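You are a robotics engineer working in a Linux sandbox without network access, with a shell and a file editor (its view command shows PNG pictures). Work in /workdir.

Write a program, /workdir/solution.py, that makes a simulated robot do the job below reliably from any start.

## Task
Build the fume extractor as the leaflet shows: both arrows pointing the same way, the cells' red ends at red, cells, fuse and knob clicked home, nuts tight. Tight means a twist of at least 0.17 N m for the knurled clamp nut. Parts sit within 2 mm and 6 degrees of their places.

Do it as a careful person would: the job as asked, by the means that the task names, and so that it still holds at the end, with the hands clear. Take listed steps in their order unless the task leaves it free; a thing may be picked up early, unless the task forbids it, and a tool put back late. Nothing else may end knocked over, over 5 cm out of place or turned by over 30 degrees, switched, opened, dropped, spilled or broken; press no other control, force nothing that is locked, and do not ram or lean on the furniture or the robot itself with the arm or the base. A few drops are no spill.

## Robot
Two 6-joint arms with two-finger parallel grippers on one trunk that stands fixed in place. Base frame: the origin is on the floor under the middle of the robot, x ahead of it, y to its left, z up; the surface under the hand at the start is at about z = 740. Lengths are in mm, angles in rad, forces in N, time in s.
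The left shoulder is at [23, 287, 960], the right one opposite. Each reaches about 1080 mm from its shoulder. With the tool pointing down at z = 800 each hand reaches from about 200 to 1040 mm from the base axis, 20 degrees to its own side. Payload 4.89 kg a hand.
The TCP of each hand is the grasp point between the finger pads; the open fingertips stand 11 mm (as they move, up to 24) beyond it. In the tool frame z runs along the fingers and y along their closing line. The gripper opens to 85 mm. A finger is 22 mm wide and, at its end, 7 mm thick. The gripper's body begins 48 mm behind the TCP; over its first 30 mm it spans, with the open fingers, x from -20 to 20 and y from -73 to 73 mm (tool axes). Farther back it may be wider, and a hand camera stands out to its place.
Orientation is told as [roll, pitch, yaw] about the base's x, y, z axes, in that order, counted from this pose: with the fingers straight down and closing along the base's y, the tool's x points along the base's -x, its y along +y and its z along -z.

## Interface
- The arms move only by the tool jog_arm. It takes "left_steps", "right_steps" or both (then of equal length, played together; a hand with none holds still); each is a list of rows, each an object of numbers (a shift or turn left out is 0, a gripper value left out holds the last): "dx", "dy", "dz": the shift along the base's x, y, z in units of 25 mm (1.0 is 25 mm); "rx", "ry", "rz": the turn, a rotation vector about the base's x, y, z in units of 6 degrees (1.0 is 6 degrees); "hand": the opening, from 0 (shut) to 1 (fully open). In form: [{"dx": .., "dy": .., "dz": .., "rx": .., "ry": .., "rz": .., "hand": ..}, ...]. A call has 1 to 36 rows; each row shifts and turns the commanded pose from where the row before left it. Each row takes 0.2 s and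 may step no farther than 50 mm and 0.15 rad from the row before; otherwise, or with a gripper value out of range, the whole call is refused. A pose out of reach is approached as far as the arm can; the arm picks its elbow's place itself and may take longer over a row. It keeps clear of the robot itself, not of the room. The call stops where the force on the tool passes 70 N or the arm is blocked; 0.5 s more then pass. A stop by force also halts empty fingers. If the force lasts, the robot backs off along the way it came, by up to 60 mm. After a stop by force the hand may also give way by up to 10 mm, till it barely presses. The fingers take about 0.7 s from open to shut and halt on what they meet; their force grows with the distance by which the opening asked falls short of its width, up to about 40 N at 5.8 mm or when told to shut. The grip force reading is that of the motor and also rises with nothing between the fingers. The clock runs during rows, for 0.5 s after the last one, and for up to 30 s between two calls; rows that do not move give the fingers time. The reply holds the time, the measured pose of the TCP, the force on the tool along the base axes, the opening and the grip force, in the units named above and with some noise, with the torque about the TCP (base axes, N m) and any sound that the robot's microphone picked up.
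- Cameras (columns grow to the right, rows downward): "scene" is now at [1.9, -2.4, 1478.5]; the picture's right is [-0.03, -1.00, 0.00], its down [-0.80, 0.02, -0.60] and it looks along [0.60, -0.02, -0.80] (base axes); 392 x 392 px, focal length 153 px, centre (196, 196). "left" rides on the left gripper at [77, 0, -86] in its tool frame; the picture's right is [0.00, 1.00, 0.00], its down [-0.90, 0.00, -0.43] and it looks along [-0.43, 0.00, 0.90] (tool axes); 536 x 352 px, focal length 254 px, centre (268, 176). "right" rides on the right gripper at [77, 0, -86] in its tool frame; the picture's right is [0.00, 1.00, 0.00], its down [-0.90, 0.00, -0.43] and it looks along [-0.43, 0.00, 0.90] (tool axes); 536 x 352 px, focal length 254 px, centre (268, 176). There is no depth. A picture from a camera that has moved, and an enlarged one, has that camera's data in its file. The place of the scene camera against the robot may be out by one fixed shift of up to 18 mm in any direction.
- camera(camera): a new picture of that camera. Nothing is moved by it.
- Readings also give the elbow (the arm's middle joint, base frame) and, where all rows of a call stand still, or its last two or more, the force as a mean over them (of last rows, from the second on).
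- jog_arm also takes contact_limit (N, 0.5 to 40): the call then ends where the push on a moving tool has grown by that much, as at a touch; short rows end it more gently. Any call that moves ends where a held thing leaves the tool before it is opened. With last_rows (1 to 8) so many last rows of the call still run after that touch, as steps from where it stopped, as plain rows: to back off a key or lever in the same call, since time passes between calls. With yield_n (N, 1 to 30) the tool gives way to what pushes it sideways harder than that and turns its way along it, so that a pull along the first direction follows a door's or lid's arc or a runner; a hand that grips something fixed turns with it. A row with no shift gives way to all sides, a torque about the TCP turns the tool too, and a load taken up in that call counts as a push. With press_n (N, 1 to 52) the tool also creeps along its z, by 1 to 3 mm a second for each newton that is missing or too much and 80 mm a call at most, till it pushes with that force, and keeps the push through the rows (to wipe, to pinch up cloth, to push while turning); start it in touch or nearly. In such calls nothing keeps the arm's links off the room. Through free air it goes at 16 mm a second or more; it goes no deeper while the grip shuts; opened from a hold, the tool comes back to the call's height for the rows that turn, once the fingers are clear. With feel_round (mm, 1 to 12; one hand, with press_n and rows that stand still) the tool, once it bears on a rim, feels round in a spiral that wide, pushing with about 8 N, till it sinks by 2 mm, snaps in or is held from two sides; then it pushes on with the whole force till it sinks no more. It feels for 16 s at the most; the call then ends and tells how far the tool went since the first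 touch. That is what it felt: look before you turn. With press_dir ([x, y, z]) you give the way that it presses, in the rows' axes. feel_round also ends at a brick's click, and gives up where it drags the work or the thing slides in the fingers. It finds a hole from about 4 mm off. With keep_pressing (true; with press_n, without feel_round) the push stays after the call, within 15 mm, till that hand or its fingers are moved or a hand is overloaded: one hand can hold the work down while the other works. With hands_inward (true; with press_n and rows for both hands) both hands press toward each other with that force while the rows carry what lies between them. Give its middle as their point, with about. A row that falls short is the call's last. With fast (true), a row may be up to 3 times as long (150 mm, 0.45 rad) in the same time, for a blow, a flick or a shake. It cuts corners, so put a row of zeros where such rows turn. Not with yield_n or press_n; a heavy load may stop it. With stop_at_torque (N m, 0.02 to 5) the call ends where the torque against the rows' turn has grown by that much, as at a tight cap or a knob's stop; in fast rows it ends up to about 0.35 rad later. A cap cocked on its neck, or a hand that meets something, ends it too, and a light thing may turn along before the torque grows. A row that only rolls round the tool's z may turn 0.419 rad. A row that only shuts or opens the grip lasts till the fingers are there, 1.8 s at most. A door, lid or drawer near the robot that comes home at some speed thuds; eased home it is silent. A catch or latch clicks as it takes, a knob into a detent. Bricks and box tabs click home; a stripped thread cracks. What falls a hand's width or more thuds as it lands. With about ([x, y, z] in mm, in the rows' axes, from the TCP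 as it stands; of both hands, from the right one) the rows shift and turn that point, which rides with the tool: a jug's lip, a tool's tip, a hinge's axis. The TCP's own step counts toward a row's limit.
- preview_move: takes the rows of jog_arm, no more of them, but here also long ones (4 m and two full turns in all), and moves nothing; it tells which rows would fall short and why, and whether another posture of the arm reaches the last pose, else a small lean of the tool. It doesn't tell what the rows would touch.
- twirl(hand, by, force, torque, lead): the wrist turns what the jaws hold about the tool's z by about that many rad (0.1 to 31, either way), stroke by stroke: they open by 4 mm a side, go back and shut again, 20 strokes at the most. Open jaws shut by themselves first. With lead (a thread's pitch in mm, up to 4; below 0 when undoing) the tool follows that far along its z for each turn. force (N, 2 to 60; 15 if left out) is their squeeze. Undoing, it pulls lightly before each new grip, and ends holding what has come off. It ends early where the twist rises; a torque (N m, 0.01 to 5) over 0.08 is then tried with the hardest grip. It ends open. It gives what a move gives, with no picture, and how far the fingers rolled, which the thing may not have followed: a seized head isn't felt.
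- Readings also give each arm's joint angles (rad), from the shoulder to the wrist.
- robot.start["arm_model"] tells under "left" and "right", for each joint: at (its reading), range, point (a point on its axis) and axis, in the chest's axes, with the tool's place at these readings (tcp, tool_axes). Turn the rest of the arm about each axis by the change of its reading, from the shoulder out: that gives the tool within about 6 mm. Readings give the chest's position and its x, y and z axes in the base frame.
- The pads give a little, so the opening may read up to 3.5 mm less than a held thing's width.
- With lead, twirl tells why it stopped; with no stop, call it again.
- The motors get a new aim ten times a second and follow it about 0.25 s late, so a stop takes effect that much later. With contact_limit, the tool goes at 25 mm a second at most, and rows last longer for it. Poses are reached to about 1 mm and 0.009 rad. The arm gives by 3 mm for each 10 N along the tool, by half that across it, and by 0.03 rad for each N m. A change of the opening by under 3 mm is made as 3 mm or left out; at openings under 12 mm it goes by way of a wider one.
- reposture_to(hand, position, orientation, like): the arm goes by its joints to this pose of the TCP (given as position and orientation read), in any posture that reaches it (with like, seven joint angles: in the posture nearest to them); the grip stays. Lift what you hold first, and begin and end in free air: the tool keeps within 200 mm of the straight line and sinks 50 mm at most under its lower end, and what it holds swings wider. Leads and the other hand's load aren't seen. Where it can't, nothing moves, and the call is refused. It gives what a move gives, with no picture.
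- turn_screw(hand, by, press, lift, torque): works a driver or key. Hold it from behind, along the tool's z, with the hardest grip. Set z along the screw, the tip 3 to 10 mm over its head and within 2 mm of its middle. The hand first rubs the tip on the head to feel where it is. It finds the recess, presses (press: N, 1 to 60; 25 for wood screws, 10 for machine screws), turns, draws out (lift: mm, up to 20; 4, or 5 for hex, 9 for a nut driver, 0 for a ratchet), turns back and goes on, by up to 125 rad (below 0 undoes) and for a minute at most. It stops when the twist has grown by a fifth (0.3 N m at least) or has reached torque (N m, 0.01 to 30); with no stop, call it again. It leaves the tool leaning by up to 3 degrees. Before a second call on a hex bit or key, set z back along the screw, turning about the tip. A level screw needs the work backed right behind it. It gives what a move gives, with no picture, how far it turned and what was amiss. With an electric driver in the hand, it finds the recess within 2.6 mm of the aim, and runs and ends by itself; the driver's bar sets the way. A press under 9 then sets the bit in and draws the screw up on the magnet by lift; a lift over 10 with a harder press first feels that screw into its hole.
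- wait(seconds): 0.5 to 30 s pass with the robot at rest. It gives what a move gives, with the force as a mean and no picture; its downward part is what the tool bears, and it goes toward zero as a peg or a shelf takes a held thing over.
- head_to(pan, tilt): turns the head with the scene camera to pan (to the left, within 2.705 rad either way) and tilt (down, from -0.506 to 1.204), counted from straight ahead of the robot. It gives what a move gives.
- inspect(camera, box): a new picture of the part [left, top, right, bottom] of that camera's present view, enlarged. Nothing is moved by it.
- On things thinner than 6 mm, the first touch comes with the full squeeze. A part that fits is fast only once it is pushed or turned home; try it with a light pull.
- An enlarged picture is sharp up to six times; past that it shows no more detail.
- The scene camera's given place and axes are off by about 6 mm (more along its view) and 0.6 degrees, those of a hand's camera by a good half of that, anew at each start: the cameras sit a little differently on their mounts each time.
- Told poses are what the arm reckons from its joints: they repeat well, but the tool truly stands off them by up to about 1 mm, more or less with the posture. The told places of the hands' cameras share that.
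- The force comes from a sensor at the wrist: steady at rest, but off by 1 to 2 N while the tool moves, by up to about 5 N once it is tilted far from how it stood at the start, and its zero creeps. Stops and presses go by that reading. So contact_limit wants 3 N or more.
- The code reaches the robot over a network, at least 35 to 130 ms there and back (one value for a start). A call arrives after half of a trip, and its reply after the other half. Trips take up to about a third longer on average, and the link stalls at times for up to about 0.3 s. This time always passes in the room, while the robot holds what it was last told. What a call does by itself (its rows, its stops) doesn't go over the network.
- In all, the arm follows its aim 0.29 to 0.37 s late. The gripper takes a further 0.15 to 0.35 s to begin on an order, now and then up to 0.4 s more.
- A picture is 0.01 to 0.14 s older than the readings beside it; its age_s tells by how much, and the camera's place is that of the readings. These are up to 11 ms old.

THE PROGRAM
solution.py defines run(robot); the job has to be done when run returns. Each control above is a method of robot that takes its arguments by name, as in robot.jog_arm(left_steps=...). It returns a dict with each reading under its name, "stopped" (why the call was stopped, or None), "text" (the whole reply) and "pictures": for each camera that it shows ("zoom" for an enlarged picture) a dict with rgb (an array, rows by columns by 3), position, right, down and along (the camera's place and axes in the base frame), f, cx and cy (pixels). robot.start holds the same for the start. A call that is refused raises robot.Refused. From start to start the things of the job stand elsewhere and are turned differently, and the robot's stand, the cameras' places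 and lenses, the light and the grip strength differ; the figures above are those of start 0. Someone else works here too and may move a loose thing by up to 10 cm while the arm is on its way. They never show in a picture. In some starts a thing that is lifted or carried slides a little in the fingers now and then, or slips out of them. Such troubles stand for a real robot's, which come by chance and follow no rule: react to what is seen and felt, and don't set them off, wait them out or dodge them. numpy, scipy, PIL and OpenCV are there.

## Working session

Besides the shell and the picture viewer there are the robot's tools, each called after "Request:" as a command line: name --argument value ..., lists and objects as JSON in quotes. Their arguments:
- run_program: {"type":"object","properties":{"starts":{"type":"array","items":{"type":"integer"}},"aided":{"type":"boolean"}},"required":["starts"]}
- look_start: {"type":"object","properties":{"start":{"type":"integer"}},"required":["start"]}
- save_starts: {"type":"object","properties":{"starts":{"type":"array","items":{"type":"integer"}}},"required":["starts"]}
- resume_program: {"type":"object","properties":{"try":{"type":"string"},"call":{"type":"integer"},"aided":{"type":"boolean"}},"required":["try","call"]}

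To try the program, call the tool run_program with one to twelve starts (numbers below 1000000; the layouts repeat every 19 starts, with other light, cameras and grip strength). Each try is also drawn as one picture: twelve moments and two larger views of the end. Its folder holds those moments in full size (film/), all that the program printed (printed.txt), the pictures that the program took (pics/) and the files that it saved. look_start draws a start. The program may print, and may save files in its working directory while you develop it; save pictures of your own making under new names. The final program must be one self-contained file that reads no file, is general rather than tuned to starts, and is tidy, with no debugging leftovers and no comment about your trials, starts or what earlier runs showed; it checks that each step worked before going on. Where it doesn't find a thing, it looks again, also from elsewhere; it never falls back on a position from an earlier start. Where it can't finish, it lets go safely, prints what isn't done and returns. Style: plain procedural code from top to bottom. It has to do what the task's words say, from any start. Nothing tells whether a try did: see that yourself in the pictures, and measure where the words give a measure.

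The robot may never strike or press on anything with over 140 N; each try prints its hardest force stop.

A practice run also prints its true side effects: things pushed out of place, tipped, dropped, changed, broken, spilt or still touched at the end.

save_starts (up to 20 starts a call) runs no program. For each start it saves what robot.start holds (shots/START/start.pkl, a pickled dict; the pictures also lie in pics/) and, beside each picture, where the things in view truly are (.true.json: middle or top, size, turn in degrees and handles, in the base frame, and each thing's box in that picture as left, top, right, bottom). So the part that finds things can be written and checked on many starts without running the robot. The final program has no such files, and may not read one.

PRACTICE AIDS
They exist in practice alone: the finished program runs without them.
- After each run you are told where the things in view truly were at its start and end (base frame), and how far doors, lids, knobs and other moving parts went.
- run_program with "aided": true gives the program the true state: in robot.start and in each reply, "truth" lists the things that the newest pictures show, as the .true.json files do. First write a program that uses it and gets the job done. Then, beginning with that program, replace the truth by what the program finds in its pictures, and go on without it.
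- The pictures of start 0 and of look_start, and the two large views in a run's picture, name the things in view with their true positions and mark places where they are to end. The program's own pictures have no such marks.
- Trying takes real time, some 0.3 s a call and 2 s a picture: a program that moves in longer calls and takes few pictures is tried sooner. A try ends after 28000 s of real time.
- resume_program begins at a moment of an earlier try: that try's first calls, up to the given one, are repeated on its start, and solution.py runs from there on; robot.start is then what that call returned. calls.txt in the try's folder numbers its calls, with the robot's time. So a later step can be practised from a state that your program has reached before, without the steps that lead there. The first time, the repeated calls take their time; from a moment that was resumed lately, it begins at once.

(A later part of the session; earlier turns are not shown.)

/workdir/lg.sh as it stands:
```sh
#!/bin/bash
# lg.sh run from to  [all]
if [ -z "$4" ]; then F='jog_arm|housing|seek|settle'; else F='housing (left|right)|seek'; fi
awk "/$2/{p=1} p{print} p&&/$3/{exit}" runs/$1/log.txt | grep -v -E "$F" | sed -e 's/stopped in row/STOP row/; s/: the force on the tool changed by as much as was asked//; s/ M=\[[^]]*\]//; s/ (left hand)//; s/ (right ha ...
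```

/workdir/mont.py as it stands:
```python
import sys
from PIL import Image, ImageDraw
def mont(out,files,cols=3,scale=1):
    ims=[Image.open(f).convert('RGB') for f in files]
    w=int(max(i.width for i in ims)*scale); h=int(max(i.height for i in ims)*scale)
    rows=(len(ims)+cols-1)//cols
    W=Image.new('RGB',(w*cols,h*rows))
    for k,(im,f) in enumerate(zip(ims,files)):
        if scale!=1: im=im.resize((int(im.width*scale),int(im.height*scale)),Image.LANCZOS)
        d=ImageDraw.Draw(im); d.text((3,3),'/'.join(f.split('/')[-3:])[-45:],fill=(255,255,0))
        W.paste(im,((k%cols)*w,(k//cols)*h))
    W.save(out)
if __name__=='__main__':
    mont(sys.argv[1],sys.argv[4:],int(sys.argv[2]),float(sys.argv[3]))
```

```bash
cd /workdir; W=170 ./lg.sh 037_start96 '======= fuse' '======= done fuse' all | grep -v -E "caught|recognise" | head -90;  W=170 ./lg.sh 037_start96 '======= cover' '======= done cover' all | grep -v -E "caught|recognise" | tail -42 | head -30
```

```text
[ 599.0 c447] ======= fuse
[ 599.0 c447] >> study fuse
[ 605.6 c448]    jog_arm 14  l p=[-200.2  -90.8   65.9] o=[  0.  -14.8  -0.3] F=[1.8, -0.5, 1.8] w=26.0 g=0.0 
[ 609.3 c450]    jog_arm 14  l p=[-197.2  -86.4   65.6] o=[ -0.2 -14.9 -89.8] F=[0.9, -1.4, 1.1] w=26.0 g=0.0 
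[ 609.3 c451] settle fuse w 0.91 sup 0.91 col 0.99 n 422 moved [-2.05 -1.57  1.02  0.03  2.94  0.52] o150_fuse.jpg
[ 609.3 c451] << study True
[ 609.3 c451] plan fuse 0.3s cost 37.8 left hold 6/10 take 12.7 short 1 wide 31
[ 609.3 c451] >> take fuse
[ 614.4 c452]    jog_arm 12  l p=[-223.5  -87.1   67.7] o=[  0.2 -38.3  -9.4] F=[1.5, 0.2, 2.2] w=31.3 g=0.0 
[ 617.0 c453]    jog_arm 10 {'cl': 10} l p=[-223.4  -87.1   32.8] o=[ -0.3 -37.8  -9.1] F=[1.2, -1.6, 2.6] w=31.3 g=0.0 
[ 617.0 c454] settle fuse w 0.90 sup 0.90 col 1.00 n 154 moved [-0.05  0.29  0.2  -0.18 -0.07 -0.01] o153_fuse.jpg
[ 618.1 c455]    jog_arm 1  l p=[-219.5  -87.5   27.8] o=[  0.3 -38.3 -10. ] F=[1.4, -0.6, 1.9] w=31.3 g=0.1 
[ 620.2 c456]    jog_arm 7 {'cl': 8} l p=[-210.6  -88.9   18.7] o=[ -0.3 -38.3  -9.6] F=[1.1, -0.8, 2.1] w=31.3 g=0.0 
[ 623.0 c457]    jog_arm 15 {'cl': 3} l p=[-210.6  -89.    14.4] o=[ -0.3 -37.8  -9.1] F=[1.3, -0.7, 2.5] w=31.3 g=0.0 STOP row 11
[ 624.0 c458]    jog_arm 2  l p=[-210.7  -88.9   15. ] o=[ -0.3 -37.8  -9.1] F=[0.8, -1.2, 1.7] w=31.3 g=0.0 
[ 625.5 c459]    jog_arm 1  l p=[-210.7  -89.    15.1] o=[  0.3 -37.8  -9.5] F=[1.2, -1.3, 2.4] w=18.9 g=22.8 
[ 626.9 c460]    jog_arm 4  l p=[-210.9  -89.1   37.2] o=[  0.4 -37.8  -9.5] F=[1.0, -0.6, 1.1] w=18.9 g=22.5 
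[ 626.9 c460] << take True
[ 626.9 c460] >> put_in fuse
[ 628.2 c461]    jog_arm 2  l p=[-210.8  -88.8   82.3] o=[  0.4 -37.7  -9.5] F=[1.6, -0.7, 1.7] w=18.9 g=22.8 
[ 633.2 c462]    jog_arm 22  l p=[-74.6 -26.6  82. ] o=[   0.6   52.3 -179.4] F=[1.1, -0.3, 1.8] w=18.9 g=22.7 
[ 634.5 c463]    jog_arm 3  l p=[-73.9 -28.6  70.4] o=[ -0.2  52.3 179.5] F=[0.7, -0.2, 2.2] w=18.9 g=23.0 
[ 634.5 c466] settle fuse w 0.52 sup 0.63 col 0.82 n 165 moved [-0.95  0.01  0.18 -0.01 -0.39 -0.  ] o154_fuse.jpg
[ 634.5 c466] settle fuse w 0.73 sup 0.80 col 0.89 n 177 moved [ 0.25 -0.07  1.    0.01 -1.29 -0.06] o155_fuse.jpg
[ 634.5 c466] hold True change in tool [-6.86 -0.09  7.63 -0.05 22.71  0.03]
[ 634.5 c466] >> line_up 
[ 636.4 c467]    jog_arm 3  l p=[-71.5 -28.4  72.5] o=[   0.7   29.  -179.8] F=[1.6, -0.3, 1.2] w=18.9 g=22.7 
[ 638.0 c468]    jog_arm 5  l p=[-71.7 -27.1  67.2] o=[  0.3  29.6 179.5] F=[1.6, -1.1, 1.6] w=18.9 g=22.9 
[ 638.0 c471] settle fuse w 0.62 sup 0.70 col 0.89 n 127 moved [ 0.12 -0.   -0.28 -0.   -0.5  -0.01] o156_fuse.jpg
[ 638.0 c471] settle fuse w 0.60 sup 0.69 col 0.86 n 129 moved [-0.46  0.02  0.95  0.07 -0.16 -0.  ] o157_fuse.jpg
[ 638.0 c471] hold True change in tool [ 0.1  -0.    0.16 -0.   -0.5   0.  ]
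[ 639.4 c472]    jog_arm 1  l p=[-72.2 -27.8  71.4] o=[  0.3  30.2 180. ] F=[1.1, -0.3, 1.7] w=18.9 g=22.7 
[ 640.9 c473]    jog_arm 4  l p=[-71.3 -28.1  67.1] o=[  0.4  30.1 180. ] F=[1.6, 0.0, 1.0] w=18.9 g=22.8 
[ 640.9 c476] settle fuse w 0.63 sup 0.70 col 0.90 n 126 moved [ 0.2  -0.   -0.29  0.   -0.7  -0.01] o158_fuse.jpg
[ 640.9 c476] settle fuse w 0.62 sup 0.68 col 0.90 n 125 moved [ 1.11  0.02  0.94 -0.07 -3.97 -0.22] o159_fuse.jpg
[ 640.9 c476] hold True change in tool [ 0.16 -0.01  0.12 -0.01 -0.7   0.  ]
[ 640.9 c476] << line_up True
[ 640.9 c476] >> sink 
[ 643.9 c477]    jog_arm 9 {'cl': 4} l p=[-71.8 -28.   59.8] o=[   0.3   30.1 -180. ] F=[1.4, -1.3, 2.6] w=18.9 g=22.7 
[ 645.4 c478]    jog_arm 4 {'cl': 4} l p=[-72.3 -28.   57.4] o=[   0.3   30.3 -180. ] F=[0.0, 0.1, 4.9] w=18.9 g=22.9 
[ 645.4 c478] << sink -0.8087891978493715
[ 645.4 c478] >> press 
[ 647.4 c479]    jog_arm 7 {'press_n': 26} l p=[-70.7 -28.   51.3] o=[   0.5   31.3 -179.8] F=[0.4, 1.5, 19.5] w=18.9 g=22.7 
[ 649.5 c480]    jog_arm 7 {'press_n': 26} l p=[-71.  -28.3  50.3] o=[   0.3   31.4 -179.9] F=[0.0, 2.5, 25.4] w=18.9 g=22.8 
[ 651.6 c481]    jog_arm 7 {'press_n': 2} l p=[-71.8 -28.1  50.8] o=[  0.3  30.2 180. ] F=[2.2, -0.4, 1.8] w=18.9 g=22.9 
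[ 651.6 c481] << press False
[ 652.8 c482]    jog_arm 1  l p=[-71.8 -28.1  50.8] o=[  0.3  30.2 180. ] F=[1.7, -0.6, 1.3] w=31.3 g=0.1 
[ 654.1 c483]    jog_arm 3  l p=[-78.4 -27.6  63.4] o=[  0.3  30.2 180. ] F=[1.5, -0.2, 1.3] w=31.3 g=0.1 
[ 654.1 c483] << put_in True
[ 654.1 c483] >> study fuse
[ 655.2 c484]    jog_arm 1  l p=[-78.8 -27.8  77.7] o=[  0.3  30.2 180. ] F=[0.8, 0.1, 1.5] w=31.3 g=0.1 
[ 660.9 c485]    jog_arm 25  l p=[-53.  -28.1 107.6] o=[  0.1 -14.8   0. ] F=[0.4, -0.6, 0.8] w=31.3 g=0.1 
[ 664.5 c487]    jog_arm 14  l p=[-50.9 -23.5 107.3] o=[  0.  -15.4 -90.1] F=[0.7, -0.8, 0.9] w=31.3 g=0.1 
[ 664.5 c488] settle fuse w 0.39 sup 0.45 col 0.87 n 294 moved [-0.37 -0.49  0.83 -3.63  2.93  2.11] o160_fuse.jpg
[ 664.5 c488] << study True
[ 664.5 c489] plan fuse 0.4s cost 46.4 left hold 4/10 take 17.4 short 0 wide 31
[ 664.5 c489] >> take fuse
[ 669.4 c490]    jog_arm 12  l p=[-30.8 -27.7 111.2] o=[  0.  -29.8 180. ] F=[0.6, 0.9, -0.2] w=31.3 g=0.0 
[ 671.9 c491]    jog_arm 9 {'cl': 10} l p=[-31.  -28.4  76.3] o=[   0.1  -29.8 -180. ] F=[0.7, -0.6, -0.5] w=31.3 g=0.0 
[ 671.9 c492] settle fuse w 0.78 sup 0.98 col 0.55 n 78 moved [ 0.06  0.17 -0.22 -0.07 -0.04 -0.01] o163_fuse.jpg
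[ 672.8 c493]    jog_arm 1  l p=[-33.8 -28.5  71.6] o=[  0.  -30.3 179.6] F=[0.6, 0.3, -0.9] w=31.3 g=0.0 
[ 674.8 c494]    jog_arm 7 {'cl': 8} l p=[-41.1 -28.3  60.5] o=[  0.  -30.3 179.6] F=[0.2, 0.3, 0.3] w=31.3 g=0.0 
[ 678.3 c495]    jog_arm 14 {'cl': 3} l p=[-41.  -28.1  53.8] o=[  0.  -29.9 180. ] F=[0.1, 0.2, -0.6] w=31.3 g=0.2 
[ 679.4 c496]    jog_arm 2  l p=[-41.  -28.1  54.8] o=[  0.  -29.9 180. ] F=[0.0, 0.1, -0.7] w=31.3 g=0.1 
[ 680.6 c497]    jog_arm 1  l p=[-41.  -28.2  54.8] o=[  0.  -29.9 180. ] F=[0.3, -0.5, -0.6] w=23.5 g=22.5 
[ 681.9 c498]    jog_arm 1  l p=[-41.  -28.2  54.8] o=[  0.  -29.9 180. ] F=[0.4, 0.0, -1.1] w=31.3 g=0.0 
[ 682.9 c499]    jog_arm 2  l p=[-33.7 -28.1  67. ] o=[  0.  -29.9 180. ] F=[0.6, 0.7, -1.2] w=31.3 g=0.1 
[ 682.9 c499] << take False
[ 682.9 c499] >> study fuse
[ 684.3 c500]    jog_arm 2  l p=[-33.7 -28.2 111.7] o=[  0.  -29.8 180. ] F=[0.4, 0.1, -0.3] w=31.3 g=0.0 
[ 689.8 c501]    jog_arm 24  l p=[-55.4 -27.7 112.3] o=[ -0.1 -14.9   0.1] F=[1.3, -0.2, 0.4] w=31.3 g=0.1 
[ 691.0 c502]    jog_arm 3  l p=[-54.5 -28.9 106.2] o=[  0.  -14.8   0. ] F=[1.1, -0.8, 0.9] w=31.3 g=0.0 
[ 694.6 c504]    jog_arm 14  l p=[-51.2 -23.3 106.5] o=[ -0.1 -15.3 -90.1] F=[1.4, -0.8, 0.9] w=31.3 g=0.0 
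[ 694.6 c505] settle fuse w 0.88 sup 0.89 col 0.96 n 435 moved [ 1.01 -0.32 -0.18 -0.2  -1.67 -0.17] o164_fuse.jpg
[ 694.6 c505] << study True
[ 694.6 c506] plan fuse 0.2s cost 52.0 left hold 4/10 take 17.1 short 0 wide 31
[ 694.6 c506] >> take fuse
[ 699.7 c507]    jog_arm 12  l p=[-31.2 -26.6 111.1] o=[  0.3 -29.8 179.4] F=[1.1, 0.2, -1.1] w=31.3 g=0.0 
[ 702.2 c508]    jog_arm 9 {'cl': 10} l p=[-30.1 -27.1  78.4] o=[  0.2 -30.3 179.6] F=[1.0, 0.3, -0.4] w=31.3 g=0.1 
[ 702.2 c509] settle fuse w 0.83 sup 0.98 col 0.67 n 80 moved [-0.05  0.06  0.37 -0.02 -0.04  0.  ] o167_fuse.jpg
[ 703.1 c510]    jog_arm 1  l p=[-33.6 -28.1  71.3] o=[ -0.3 -29.9 179.9] F=[0.1, 0.3, -0.9] w=31.3 g=0.1 
[ 705.2 c511]    jog_arm 7 {'cl': 8} l p=[-40.  -27.5  61. ] o=[ -0.3 -29.8 179.9] F=[0.4, 0.9, -0.9] w=31.3 g=0.0 
[ 708.6 c512]    jog_arm 14 {'cl': 3} l p=[-42.1 -28.1  54.4] o=[  0.  -30.2 179.7] F=[0.5, 0.2, -0.5] w=31.3 g=0.1 
[ 709.7 c513]    jog_arm 2  l p=[-40.9 -28.1  55.5] o=[  0.  -30.2 179.7] F=[1.0, 0.0, -0.5] w=31.3 g=0.1 
[ 711.0 c514]    jog_arm 1  l p=[-40.9 -28.   55.5] o=[  0.  -30.2 179.7] F=[0.7, 0.8, -0.8] w=23.1 g=23.1 
[ 712.2 c515]    jog_arm 1  l p=[-40.9 -27.9  55.5] o=[  0.2 -30.3 179.5] F=[0.4, 0.2, -0.4] w=30.9 g=0.1 
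[ 713.3 c516]    jog_arm 2  l p=[-34.6 -27.6  67.4] o=[  0.2 -30.3 179.5] F=[0.0, 0.0, -0.6] w=30.9 g=0.2 
[ 713.3 c516] << take False
[ 713.3 c516] >> study fuse
[ 714.6 c517]    jog_arm 2  l p=[-34.  -27.9 112. ] o=[  0.2 -30.2 179.6] F=[0.8, -0.1, -1.2] w=30.9 g=0.1 
[ 965.2 c676]    jog_arm 14  r p=[ 31.7   0.1 121.7] o=[-0.1 -0.4 89.9] F=[0.6, -0.5, -1.4] w=12.0 g=23.0 
[ 965.2 c679] settle cover w 0.50 sup 0.46 col 0.90 n 639 moved [ 0.07  0.25 -1.27 -2.    0.08 -0.32] o214_cover.jpg
[ 965.2 c679] settle cover w 0.90 sup 0.77 col 0.91 n 642 moved [-0.03  0.39  0.25 -0.36 -0.15 -0.56] o215_cover.jpg
[ 965.2 c679] hold True change in tool [ 0.59 -0.12  3.34 -0.15 -0.36  0.56]
[ 965.2 c679] >> line_up 
[ 966.8 c680]    jog_arm 1  r p=[ 32.    1.  116.9] o=[-0.1  0.1 90.3] F=[0.7, -0.2, -1.3] w=12.0 g=22.6 
[ 968.4 c681]    jog_arm 5  r p=[ 31.9   1.  113.2] o=[-0.1  0.1 90.3] F=[0.7, 0.0, -1.4] w=12.0 g=23.0 
[ 968.4 c684] settle cover w 0.91 sup 0.78 col 0.89 n 640 moved [-0.01 -0.01  0.16 -0.06 -0.01  0.05] o216_cover.jpg
[ 968.4 c684] settle cover w 0.91 sup 0.78 col 0.89 n 640 moved [-0.01 -0.02  0.17 -0.06 -0.01  0.06] o217_cover.jpg
[ 968.4 c684] hold True change in tool [ 0.03 -0.02 -0.16 -0.01 -0.06 -0.05]
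[ 968.4 c684] << line_up True
[ 968.4 c684] >> sink 
[ 971.8 c685]    jog_arm 10 {'cl': 4} r p=[ 32.4   0.5 104.5] o=[ 0.   0.3 90.3] F=[0.8, -0.1, 1.1] w=12.0 g=22.5 
[ 972.6 c686]    jog_arm 1 {'cl': 8} r p=[ 32.3   0.6 104.4] o=[ 0.1  0.4 90.4] F=[1.2, 0.8, 2.0] w=12.0 g=22.9 
[ 974.3 c687]    jog_arm 6 {'cl': 4} r p=[ 32.2   0.6 103.2] o=[ 0.   0.3 90.4] F=[0.8, -0.4, 0.8] w=12.0 g=22.9 STOP row 6
[ 974.3 c687] << sink 2.238434884392504
[ 975.6 c688]    jog_arm 1  r p=[ 32.    0.4 103.2] o=[-0.3  0.1 90.4] F=[0.4, -0.2, -0.4] w=24.4 g=0.1 
[ 976.6 c689]    jog_arm 2  r p=[ 31.8   0.4 116.7] o=[-0.3  0.1 90.4] F=[0.3, -0.8, -1.0] w=24.4 g=0.0 
[ 976.6 c689] << put_in True
[ 976.6 c689] >> study cover
[ 977.8 c690]    jog_arm 1  r p=[ 32.1   0.7 131.9] o=[-0.3  0.1 90.4] F=[0.1, -0.6, -0.9] w=24.4 g=0.1 
[ 981.3 c691]    jog_arm 14  r p=[-46.2  -0.4 250.7] o=[  0.1 -15.2  -0.2] F=[1.1, -0.7, -0.6] w=24.4 g=0.0 
[ 984.9 c693]    jog_arm 14  r p=[ 32.6 -78.4 250.9] o=[ -0.1 -14.9  90.2] F=[0.0, 0.2, -1.1] w=24.4 g=0.1 
[ 984.9 c694] settle cover w 0.92 sup 0.76 col 0.99 n 812 moved [ 0.41  0.62  1.84  1.   -1.22  0.24] o218_cover.jpg
[ 984.9 c694] << study True
[ 984.9 c695] >> fasten cover
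[ 989.6 c696]    jog_arm 6  r p=[ 32.3  -0.2 158. ] o=[ 0.2 -0.2 45.3] F=[0.2, -0.9, -0.6] w=0.0 g=17.3 
[ 992.0 c697]    jog_arm 9 {'cl': 10} r p=[ 32.4  -0.6 122.9] o=[-0.4  0.  45. ] F=[0.9, 0.0, -0.7] w=0.0 g=17.3 
[ 995.1 c698]    jog_arm 12 {'cl': 4} r p=[ 32.4  -0.7 114.5] o=[-0.4  0.  45. ] F=[0.3, -0.7, -0.2] w=0.0 g=17.3 STOP row 12
[ 995.1 c698] >> press 
```

```bash
cd /workdir; W=170 ./lg.sh 037_start96 'c517\]' '======= done fuse' all | grep -v -E "recognise" | sed -n '4,75p'; ls runs/037_start96/o1[5-8]*fuse* | tr '\n' ' '; python3 mont.py /tmp/m.jpg 2 0.7 runs/037_start96/o155*.jpg runs/037_start96/o158*.jpg runs/037_start96/o161*.jpg runs/037_start96/o164*.jpg
```

```text
[ 725.0 c521]    jog_arm 14  l p=[-50.6 -23.2 107.1] o=[  0.  -14.9 -89.9] F=[0.6, -0.4, 0.0] w=30.9 g=0.1 
[ 725.0 c522] settle fuse w 0.89 sup 0.91 col 0.96 n 428 moved [-0.18 -0.05  0.1  -0.02 -1.47 -0.61] o168_fuse.jpg
[ 725.0 c522] << study True
[ 725.0 c523] plan fuse 0.2s cost 58.2 left hold 4/10 take 17.3 short 0 wide 31
[ 725.0 c523] >> take fuse
[ 730.0 c524]    jog_arm 12  l p=[-31.4 -28.3 112. ] o=[  0.  -29.9 179.2] F=[0.3, -0.4, -0.5] w=30.9 g=0.2 
[ 732.6 c525]    jog_arm 10 {'cl': 10} l p=[-30.4 -28.3  76.6] o=[ -0.1 -30.1 179.9] F=[-0.1, 0.1, -0.3] w=30.9 g=0.0 
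[ 732.6 c526] settle fuse w 0.78 sup 0.98 col 0.55 n 78 moved [ 0.02  0.41 -0.04 -0.   -0.04 -0.  ] o171_fuse.jpg
[ 733.6 c527]    jog_arm 1  l p=[-33.7 -28.3  71.8] o=[ -0.1 -30.1 179.9] F=[0.9, 0.7, -0.7] w=30.9 g=0.1 
[ 735.6 c528]    jog_arm 7 {'cl': 8} l p=[-40.9 -28.2  61.1] o=[  0.  -29.6 179.3] F=[1.1, 0.6, -0.7] w=30.9 g=0.0 
[ 739.3 c529]    jog_arm 15 {'cl': 3} l p=[-40.7 -27.9  53.2] o=[ -0.1 -30.1 179.9] F=[0.0, 0.1, -1.0] w=30.9 g=0.1 
[ 740.4 c530]    jog_arm 2  l p=[-40.9 -27.9  54.7] o=[ -0.1 -30.1 179.9] F=[0.4, -0.2, -0.7] w=30.9 g=0.1 
[ 741.6 c531]    jog_arm 1  l p=[-40.9 -28.1  54.7] o=[ -0.1 -30.1 179.9] F=[0.5, -0.8, -0.4] w=23.9 g=23.1 
[ 742.9 c532]    jog_arm 1  l p=[-40.9 -28.1  54.7] o=[ -0.1 -30.1 179.9] F=[0.4, 0.0, -0.6] w=31.3 g=0.2 
[ 743.9 c533]    jog_arm 2  l p=[-33.6 -28.4  66.5] o=[ -0.1 -30.1 179.9] F=[0.3, 0.0, -1.9] w=31.3 g=0.2 
[ 743.9 c533] << take False
[ 743.9 c533] >> study fuse
[ 745.3 c534]    jog_arm 2  l p=[-34.  -28.4 112. ] o=[ -0.1 -30.  179.9] F=[1.1, -0.3, -0.5] w=31.3 g=0.1 
[ 750.8 c535]    jog_arm 24  l p=[-55.1 -28.4 111.5] o=[  0.2 -15.   -0.2] F=[1.4, -0.6, 0.9] w=31.3 g=0.0 
[ 752.0 c536]    jog_arm 3  l p=[-55.1 -28.1 107.2] o=[  0.2 -15.   -0.3] F=[0.9, -0.6, 0.8] w=31.3 g=0.0 
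[ 755.7 c538]    jog_arm 14  l p=[-50.8 -22.7 106.5] o=[ -0.3 -15.3 -89.7] F=[-0.1, -1.0, 0.7] w=31.3 g=0.1 
[ 755.7 c539] settle fuse w 0.89 sup 0.90 col 0.96 n 445 moved [ 0.63 -0.19 -0.15  0.03 -1.62 -0.01] o172_fuse.jpg
[ 755.7 c539] << study True
[ 755.7 c540] plan fuse 0.1s cost 64.0 left hold 4/10 take 17.1 short 0 wide 31
[ 755.7 c540] >> take fuse
[ 760.7 c541]    jog_arm 12  l p=[-30.6 -27.5 111.9] o=[  0.  -29.6 179.5] F=[0.0, -0.2, -0.8] w=31.3 g=0.1 
[ 763.2 c542]    jog_arm 9 {'cl': 10} l p=[-30.9 -27.3  76.9] o=[ -0.2 -30.2 179.7] F=[1.0, -0.3, -0.4] w=31.3 g=0.0 
[ 763.2 c543] settle fuse w 0.76 sup 0.95 col 0.55 n 80 moved [-0.08  0.42  0.48  0.   -0.04  0.  ] o175_fuse.jpg
[ 764.1 c544]    jog_arm 1  l p=[-33.4 -28.   71.9] o=[  0.3 -30.3 179.4] F=[0.9, 0.7, -1.1] w=31.3 g=0.1 
[ 766.2 c545]    jog_arm 7 {'cl': 8} l p=[-41.  -27.9  60.4] o=[  -0.1  -29.8 -180. ] F=[0.8, 0.3, -0.6] w=31.3 g=0.0 
[ 769.4 c546]    jog_arm 13 {'cl': 3} l p=[-41.  -28.7  54.5] o=[  -0.1  -29.8 -180. ] F=[0.9, -0.1, -0.4] w=31.3 g=0.1 
[ 770.5 c547]    jog_arm 2  l p=[-39.9 -27.8  55.6] o=[  -0.1  -29.8 -180. ] F=[1.1, 0.9, -0.8] w=31.3 g=0.1 
[ 771.9 c548]    jog_arm 1  l p=[-39.9 -28.7  56.3] o=[  0.  -29.8 179.5] F=[0.9, 0.2, 0.9] w=18.9 g=22.7 
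[ 771.9 c548] >> caught 
[ 773.8 c549]    jog_arm 6  l p=[-39.8 -28.2  60.1] o=[ -0.1 -29.8 179.5] F=[0.4, 0.6, -0.9] w=18.9 g=23.3 
[ 773.8 c549] << caught False
[ 775.4 c550]    jog_arm 4  l p=[-40.  -28.5  82.2] o=[ -0.1 -30.2 179.6] F=[0.8, 1.0, -2.4] w=18.9 g=23.0 
[ 775.4 c550] << take True
[ 775.4 c550] >> put_in fuse
[ 775.4 c550] << put_in False
[ 775.4 c550] >> put_down fuse
[ 776.3 c551]    jog_arm 1  l p=[-39.8 -28.6  82.4] o=[ -0.1 -30.2 179.6] F=[1.0, 0.9, -2.3] w=18.9 g=22.7 
[ 776.3 c551] >> caught 
[ 778.2 c552]    jog_arm 6  l p=[-39.6 -28.4  87.7] o=[ -0.1 -30.2 179.6] F=[0.6, 0.5, -1.0] w=18.9 g=22.8 
[ 778.2 c552] << caught False
[ 781.0 c553]    jog_arm 9  l p=[-255.   -40.3   55.2] o=[   0.4  -29.7 -120.1] F=[1.1, -0.8, 0.2] w=18.9 g=22.7 
[ 783.5 c554]    jog_arm 9 {'cl': 8} l p=[-254.3  -40.7   20.3] o=[   0.3  -29.6 -120.2] F=[0.8, 0.1, -0.2] w=18.9 g=22.8 
[ 785.3 c555]    jog_arm 14 {'cl': 3} l p=[-254.   -40.8   15.7] o=[   0.3  -29.6 -120.2] F=[0.5, -1.1, 1.5] w=18.9 g=23.1 STOP row 6
[ 786.6 c556]    jog_arm 1  l p=[-254.   -40.8   15.7] o=[   0.3  -29.6 -120.2] F=[0.7, -1.0, 1.3] w=31.3 g=0.0 
[ 787.6 c557]    jog_arm 2  l p=[-250.8  -34.1   28. ] o=[   0.4  -29.6 -120.2] F=[1.1, -0.6, -0.5] w=31.3 g=0.1 
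[ 787.6 c557] << put_down None
[ 787.6 c557] >> study fuse
[ 788.8 c558]    jog_arm 1  l p=[-250.9  -34.    42.8] o=[   0.4  -29.6 -120.2] F=[0.3, -0.4, -1.2] w=31.3 g=0.0 
[ 793.2 c559]    jog_arm 19  l p=[-262.7  -49.3   66.9] o=[ -0.3 -15.1   0.2] F=[1.6, -1.3, 1.2] w=31.3 g=0.2 
[ 796.9 c561]    jog_arm 14  l p=[-259.6  -45.4   66.5] o=[  0.3 -15.2 -90. ] F=[0.7, -0.1, 0.2] w=31.3 g=0.1 
[ 796.9 c562] settle fuse w 0.87 sup 0.92 col 0.88 n 444 moved [-2.04 -0.36 -0.51 -0.34 -1.58  0.82] o176_fuse.jpg
[ 796.9 c562] << study True
[ 796.9 c562] plan fuse 0.2s cost 48.0 left hold 7/10 take 9.6 short 1 wide 31
[ 796.9 c562] >> take fuse
[ 803.2 c563]    jog_arm 20  l p=[-247.5  -27.9   68.7] o=[-0.2 38.2 59.5] F=[0.2, -1.1, -0.4] w=31.3 g=0.0 
[ 805.9 c564]    jog_arm 10 {'cl': 10} l p=[-246.8  -28.    32.6] o=[-0.2 38.2 59.9] F=[0.3, -1.2, 0.0] w=31.3 g=0.1 
[ 805.9 c565] settle fuse w 0.95 sup 0.96 col 0.97 n 180 moved [ 0.05  0.02 -0.25 -0.08 -0.03  0.01] o179_fuse.jpg
[ 806.8 c566]    jog_arm 1  l p=[-247.8  -30.9   28.5] o=[ 0.  37.7 59.5] F=[0.3, -0.1, -0.5] w=31.3 g=0.0 
[ 808.9 c567]    jog_arm 7 {'cl': 8} l p=[-253.6  -39.7   17.9] o=[ 0.3 38.3 59.7] F=[1.1, -0.2, -0.6] w=31.3 g=0.0 
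[ 811.4 c568]    jog_arm 13 {'cl': 3} l p=[-253.1  -38.6   14.5] o=[-0.1 38.2 59.8] F=[0.4, -0.6, 1.1] w=31.3 g=0.6 STOP row 10
[ 812.5 c569]    jog_arm 2  l p=[-253.4  -38.5   15.6] o=[-0.1 38.1 59.8] F=[0.4, -0.6, 0.2] w=31.3 g=0.1 
[ 813.7 c570]    jog_arm 1  l p=[-253.1  -37.4   15.8] o=[-0.1 38.1 59.8] F=[0.8, -0.4, 0.1] w=18.9 g=22.5 
[ 813.7 c570] >> caught 
[ 813.7 c570] << caught False
[ 815.2 c571]    jog_arm 4  l p=[-253.3  -37.4   37.6] o=[-0.1 38.1 59.8] F=[0.7, -0.9, -0.2] w=18.9 g=22.7 
[ 815.2 c571] << take True
[ 815.2 c571] >> put_in fuse
runs/037_start96/o150_fuse.jpg runs/037_start96/o151_r_fuse.jpg runs/037_start96/o152_r_fuse.jpg runs/037_start96/o153_fuse.jpg runs/037_start96/o154_fuse.jpg runs/037_start96/o155_fuse.jpg runs/037_start96/o156_fuse.jpg runs/037_start96/o157_fuse.jpg runs/037_start96/o158_fuse.jpg runs/037_start96/o159_fuse.jpg runs/037_start96/o160_fuse.jpg runs/037_start96/o161_r_fuse.jpg runs/037_start96/o162_r_fuse.jpg runs/037_start96/o163_fuse.jpg runs/037_start96/o164_fuse.jpg runs/037_start96/o165_r_fuse.jpg runs/037_start96/o166_r_fuse.jpg runs/037_start96/o167_fuse.jpg runs/037_start96/o168_fuse.jpg runs/037_start96/o169_r_fuse.jpg runs/037_start96/o170_r_fuse.jpg runs/037_start96/o171_fuse.jpg runs/037_start96/o172_fuse.jpg runs/037_start96/o173_r_fuse.jpg runs/037_start96/o174_r_fuse.jpg runs/037_start96/o175_fuse.jpg runs/037_start96/o176_fuse.jpg runs/037_start96/o177_r_fuse.jpg runs/037_start96/o178_r_fuse.jpg runs/037_start96/o179_fuse.jpg runs/037_start96/o180_fuse.jpg runs/037_start96/o181_fuse.jpg runs/037_start96/o182_fuse.jpg runs/037_start96/o183_fuse.jpg runs/037_start96/o184_fuse.jpg runs/037_start96/o185_fuse.jpg runs/037_start96/o186_fuse.jpg runs/037_start96/o187_fuse.jpg runs/037_start96/o188_fuse.jpg runs/037_start96/o189_fuse.jpg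 
```

View /tmp/m.jpg

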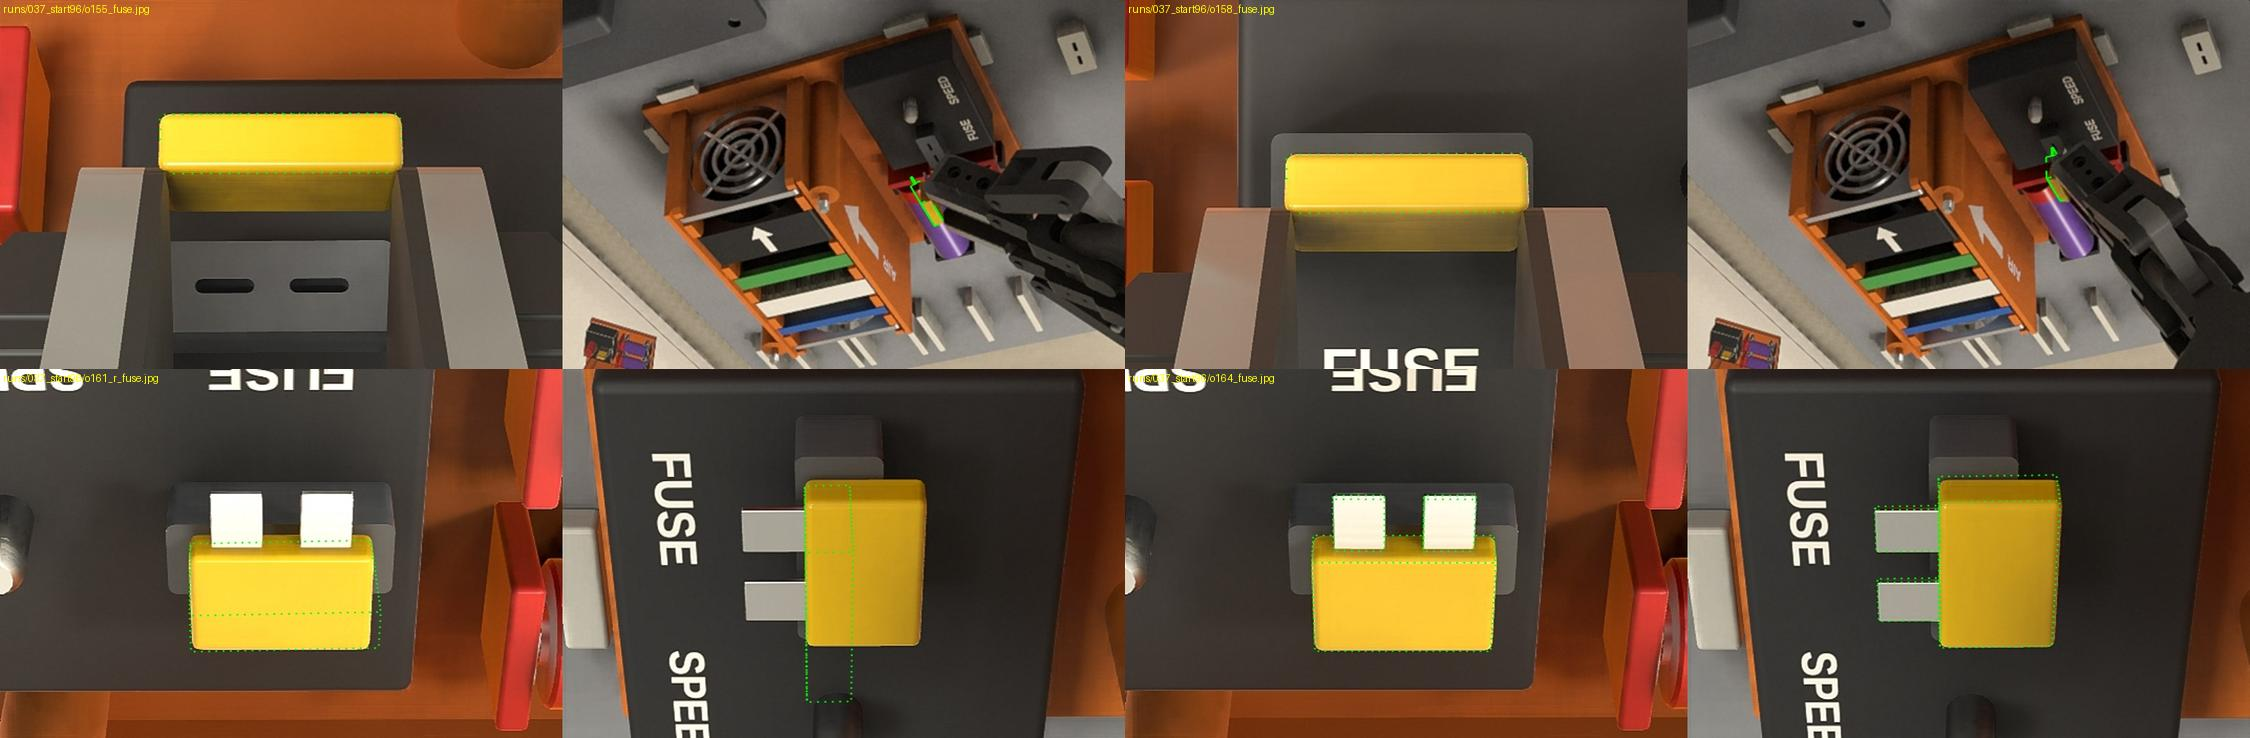

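```bash
cd /workdir; ls; ls src; wc -l src/*; cat src/d_arm.py
```

```text
__pycache__
ba0.py
bench.py
build.py
cal0L.npy
cal9.pkl
cal_all.py
calall.pkl
calall2.py
calall3.py
calall4.py
calall5.py
calrep.py
colours.py
dev.py
devtail.py
dv.py
dv2.py
ed.py
expo.py
fmap.py
fs.py
h0.pkl
hfit.py
hs.py
hv.py
hv2.py
hv3.py
lg.sh
lib0.py
lib1.py
lib2.py
maprm.py
mfit.py
mfit2.py
mfit3.py
mfit4.py
mon.txt
mont.py
off.py
pfit.py
pics
plans.py
runs
scatter.py
shots
solution.py
src
src_old1
src_old2
src_old3
src_old4
src_old5
src_old6
src_old7
src_old8
st.py
start0
studystat.py
t1.py
t10.py
t11.py
t2.py
t3.py
t4.py
t5.py
t6.py
t7.py
t8.py
t9.py
takestat.py
unused.py
x0.py
x1.py
x2.py
x3.py
x4.py
x5.py
x6.py
x7.py
x8.py
xlib.py
xr.py
yawstat.py
a_geom.py
ba_parts.py
bb_kinds.py
ca_fit.py
cb_find.py
d_arm.py
e_room.py
f_start.py
g_plan.py
h_jobs.py
  168 src/a_geom.py
   96 src/ba_parts.py
  148 src/bb_kinds.py
  114 src/ca_fit.py
  122 src/cb_find.py
  122 src/d_arm.py
  255 src/e_room.py
  308 src/f_start.py
  295 src/g_plan.py
  195 src/h_jobs.py
 1823 total

# ---------------------------------------------------------------- the arms

SIDE, OTHER = {"left": 1, "right": -1}, {"left": "right", "right": "left"}
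DOWN = frame(R=np.diag([-1.0, 1.0, -1.0]))
STILL = {"dx": 0.0}
UPPER_ARM, FOREARM, WRIST_OFFSET, WRIST, HAND = 425.0, 392.0, 134.0, 100.0, 242.0


def call(name, **arguments):
    """Makes a call and notes its readings and clicks. One that is refused counts as stopped."""
    try:
        reply = getattr(S.robot, name)(**arguments)
    except S.robot.Refused as refusal:
        return {"stopped": f"refused: {refusal}"}
    if "left_position" in reply:
        S.now = reply
    S.clicks += any(line.startswith("heard") and ("snap" in line or "click" in line) for line in reply["text"].splitlines())
    return reply


def reading(hand, name):
    return np.array(S.now[hand + "_" + name], float)


def tool(hand):
    """The tool's pose, counted the way that its camera's place is."""
    R = Rotation.from_euler("xyz", reading(hand, "orientation")).as_matrix()
    return frame(reading(hand, "position") + S.offset[hand], R) @ DOWN


def opening(hand):
    return int(round(float(reading(hand, "opening"))))


def jaws(hand):
    """How far apart the pads' faces are."""
    return round(S.held.width) if S.held is not None and S.held.hand == hand else max(0, opening(hand))


def held_pose():
    return tool(S.held.hand) @ inv(S.held.G)


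def shoulder_of(hand):
    return np.add(S.robot.start["arm_model"][hand]["point"][0], S.robot.start["chest position"])


def posture(hand, T):
    """How the arm stands, elbow up, with its tool at T: its angles, its links, and whether it gets there."""
    side, z, shoulder = SIDE[hand], T[:3, 2], shoulder_of(hand)
    wrist = T[:3, 3] - HAND * z
    out = wrist - shoulder
    radius = max(np.hypot(out[0], out[1]), WRIST_OFFSET)
    heading = np.arctan2(out[1], out[0]) + side * np.arcsin(WRIST_OFFSET / radius)
    ahead, across = np.array([[np.cos(heading), np.sin(heading), 0], [-np.sin(heading), np.cos(heading), 0]])
    link = unit(np.cross(z, across))
    inner = wrist - WRIST * link
    end = inner + side * WRIST_OFFSET * across
    span = np.linalg.norm(end - shoulder)
    bend = np.arccos(np.clip((UPPER_ARM ** 2 + span ** 2 - FOREARM ** 2) / (2 * UPPER_ARM * span), -1, 1))
    rise = np.arctan2((end - shoulder)[2], (end - shoulder) @ ahead) + bend
    elbow = shoulder + UPPER_ARM * (np.cos(rise) * ahead + np.sin(rise) * Z)
    angles = np.array([heading, -np.arctan2(link[2], link @ ahead), np.arcsin(np.clip(z @ across, -1, 1)),
                       np.arctan2(np.cross(link, T[:3, 0]) @ z, -link @ T[:3, 0])])
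    links = [(elbow, end), (end + side * 20 * across, inner), (inner - 20 * link, wrist), (wrist - 20 * z, wrist + 70 * z)]
    good = 240 < span < UPPER_ARM + FOREARM - 8 and radius > 260 and abs(angles[2]) < 1.25 and abs(angles[3]) < 2.88
    return SimpleNamespace(angles=angles, links=links, span=span, good=good)


def between(hand, A, B, stride):
    """Poses from A to B on a straight line, the wrist turning the way that its joints allow."""
    a, b = posture(hand, A).angles, posture(hand, B).angles
    shares = np.linspace(0, 1, 9)

    def pose(share):
        angles = a + share * (b - a)
        R = Rotation.from_euler("ZYX", angles[:3]) * Rotation.from_rotvec(Z * angles[3])
        return frame(A[:3, 3] + share * (B - A)[:3, 3], R.as_matrix()) @ DOWN

    swing = 8 * max(np.linalg.norm(difference(inv(pose(s)) @ pose(t))[3:]) for s, t in zip(shares, shares[1:]))
    count = int(np.ceil(max(1, np.linalg.norm((B - A)[:3, 3]) / stride, swing / 0.14)))
    return [pose((k + 1) / count) for k in range(count)]


def row(A, B):
    turned = Rotation.from_matrix(B[:3, :3] @ A[:3, :3].T).as_rotvec(degrees=True)
    return dict(zip(("dx", "dy", "dz", "rx", "ry", "rz"), np.r_[(B - A)[:3, 3] / 25, turned / 6].tolist()))


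def move(hand, *goals, stride=45.0, width=None, rest=0, **options):
    """Takes the tool through the goals, with a pause at each corner. Tells whether it was stopped."""
    rows, pose = [], tool(hand)
    for goal in goals:
        poses = [pose] + between(hand, pose, goal, stride)
        rows += [STILL] * bool(rows) + [row(A, B) for A, B in zip(poses, poses[1:])]
        pose = goal
    rows += [STILL] * rest
    if width is not None:
        rows[0] = dict(rows[0], hand=float(width / FULL_OPENING))
    return any(call("jog_arm", **{hand + "_steps": rows[first:first + 36]}, **options)["stopped"]
               for first in range(0, len(rows), 36))


def set_grip(hand, width):
    call("jog_arm", **{hand + "_steps": [{"hand": float(np.clip(width / FULL_OPENING, 0, 1))}]})


def press(hand, forces):
    """Presses straight down with one force after another till something clicks, then eases off. Tells whether it clicked."""
    clicks, rows = S.clicks, {hand + "_steps": [STILL] * 7}
    for force in forces:
        if S.clicks == clicks:
            call("jog_arm", **rows, press_n=force, press_dir=[0, 0, -1])
    call("jog_arm", **rows, press_n=2, press_dir=[0, 0, -1])
    return S.clicks > clicks


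def feel_round(hand, width):
    """Rubs the held part round on what it has met till it sinks in, then eases off."""
    call("jog_arm", **{hand + "_steps": [STILL] * 3}, press_n=6, press_dir=[0, 0, -1], feel_round=width)
    press(hand, ())
```

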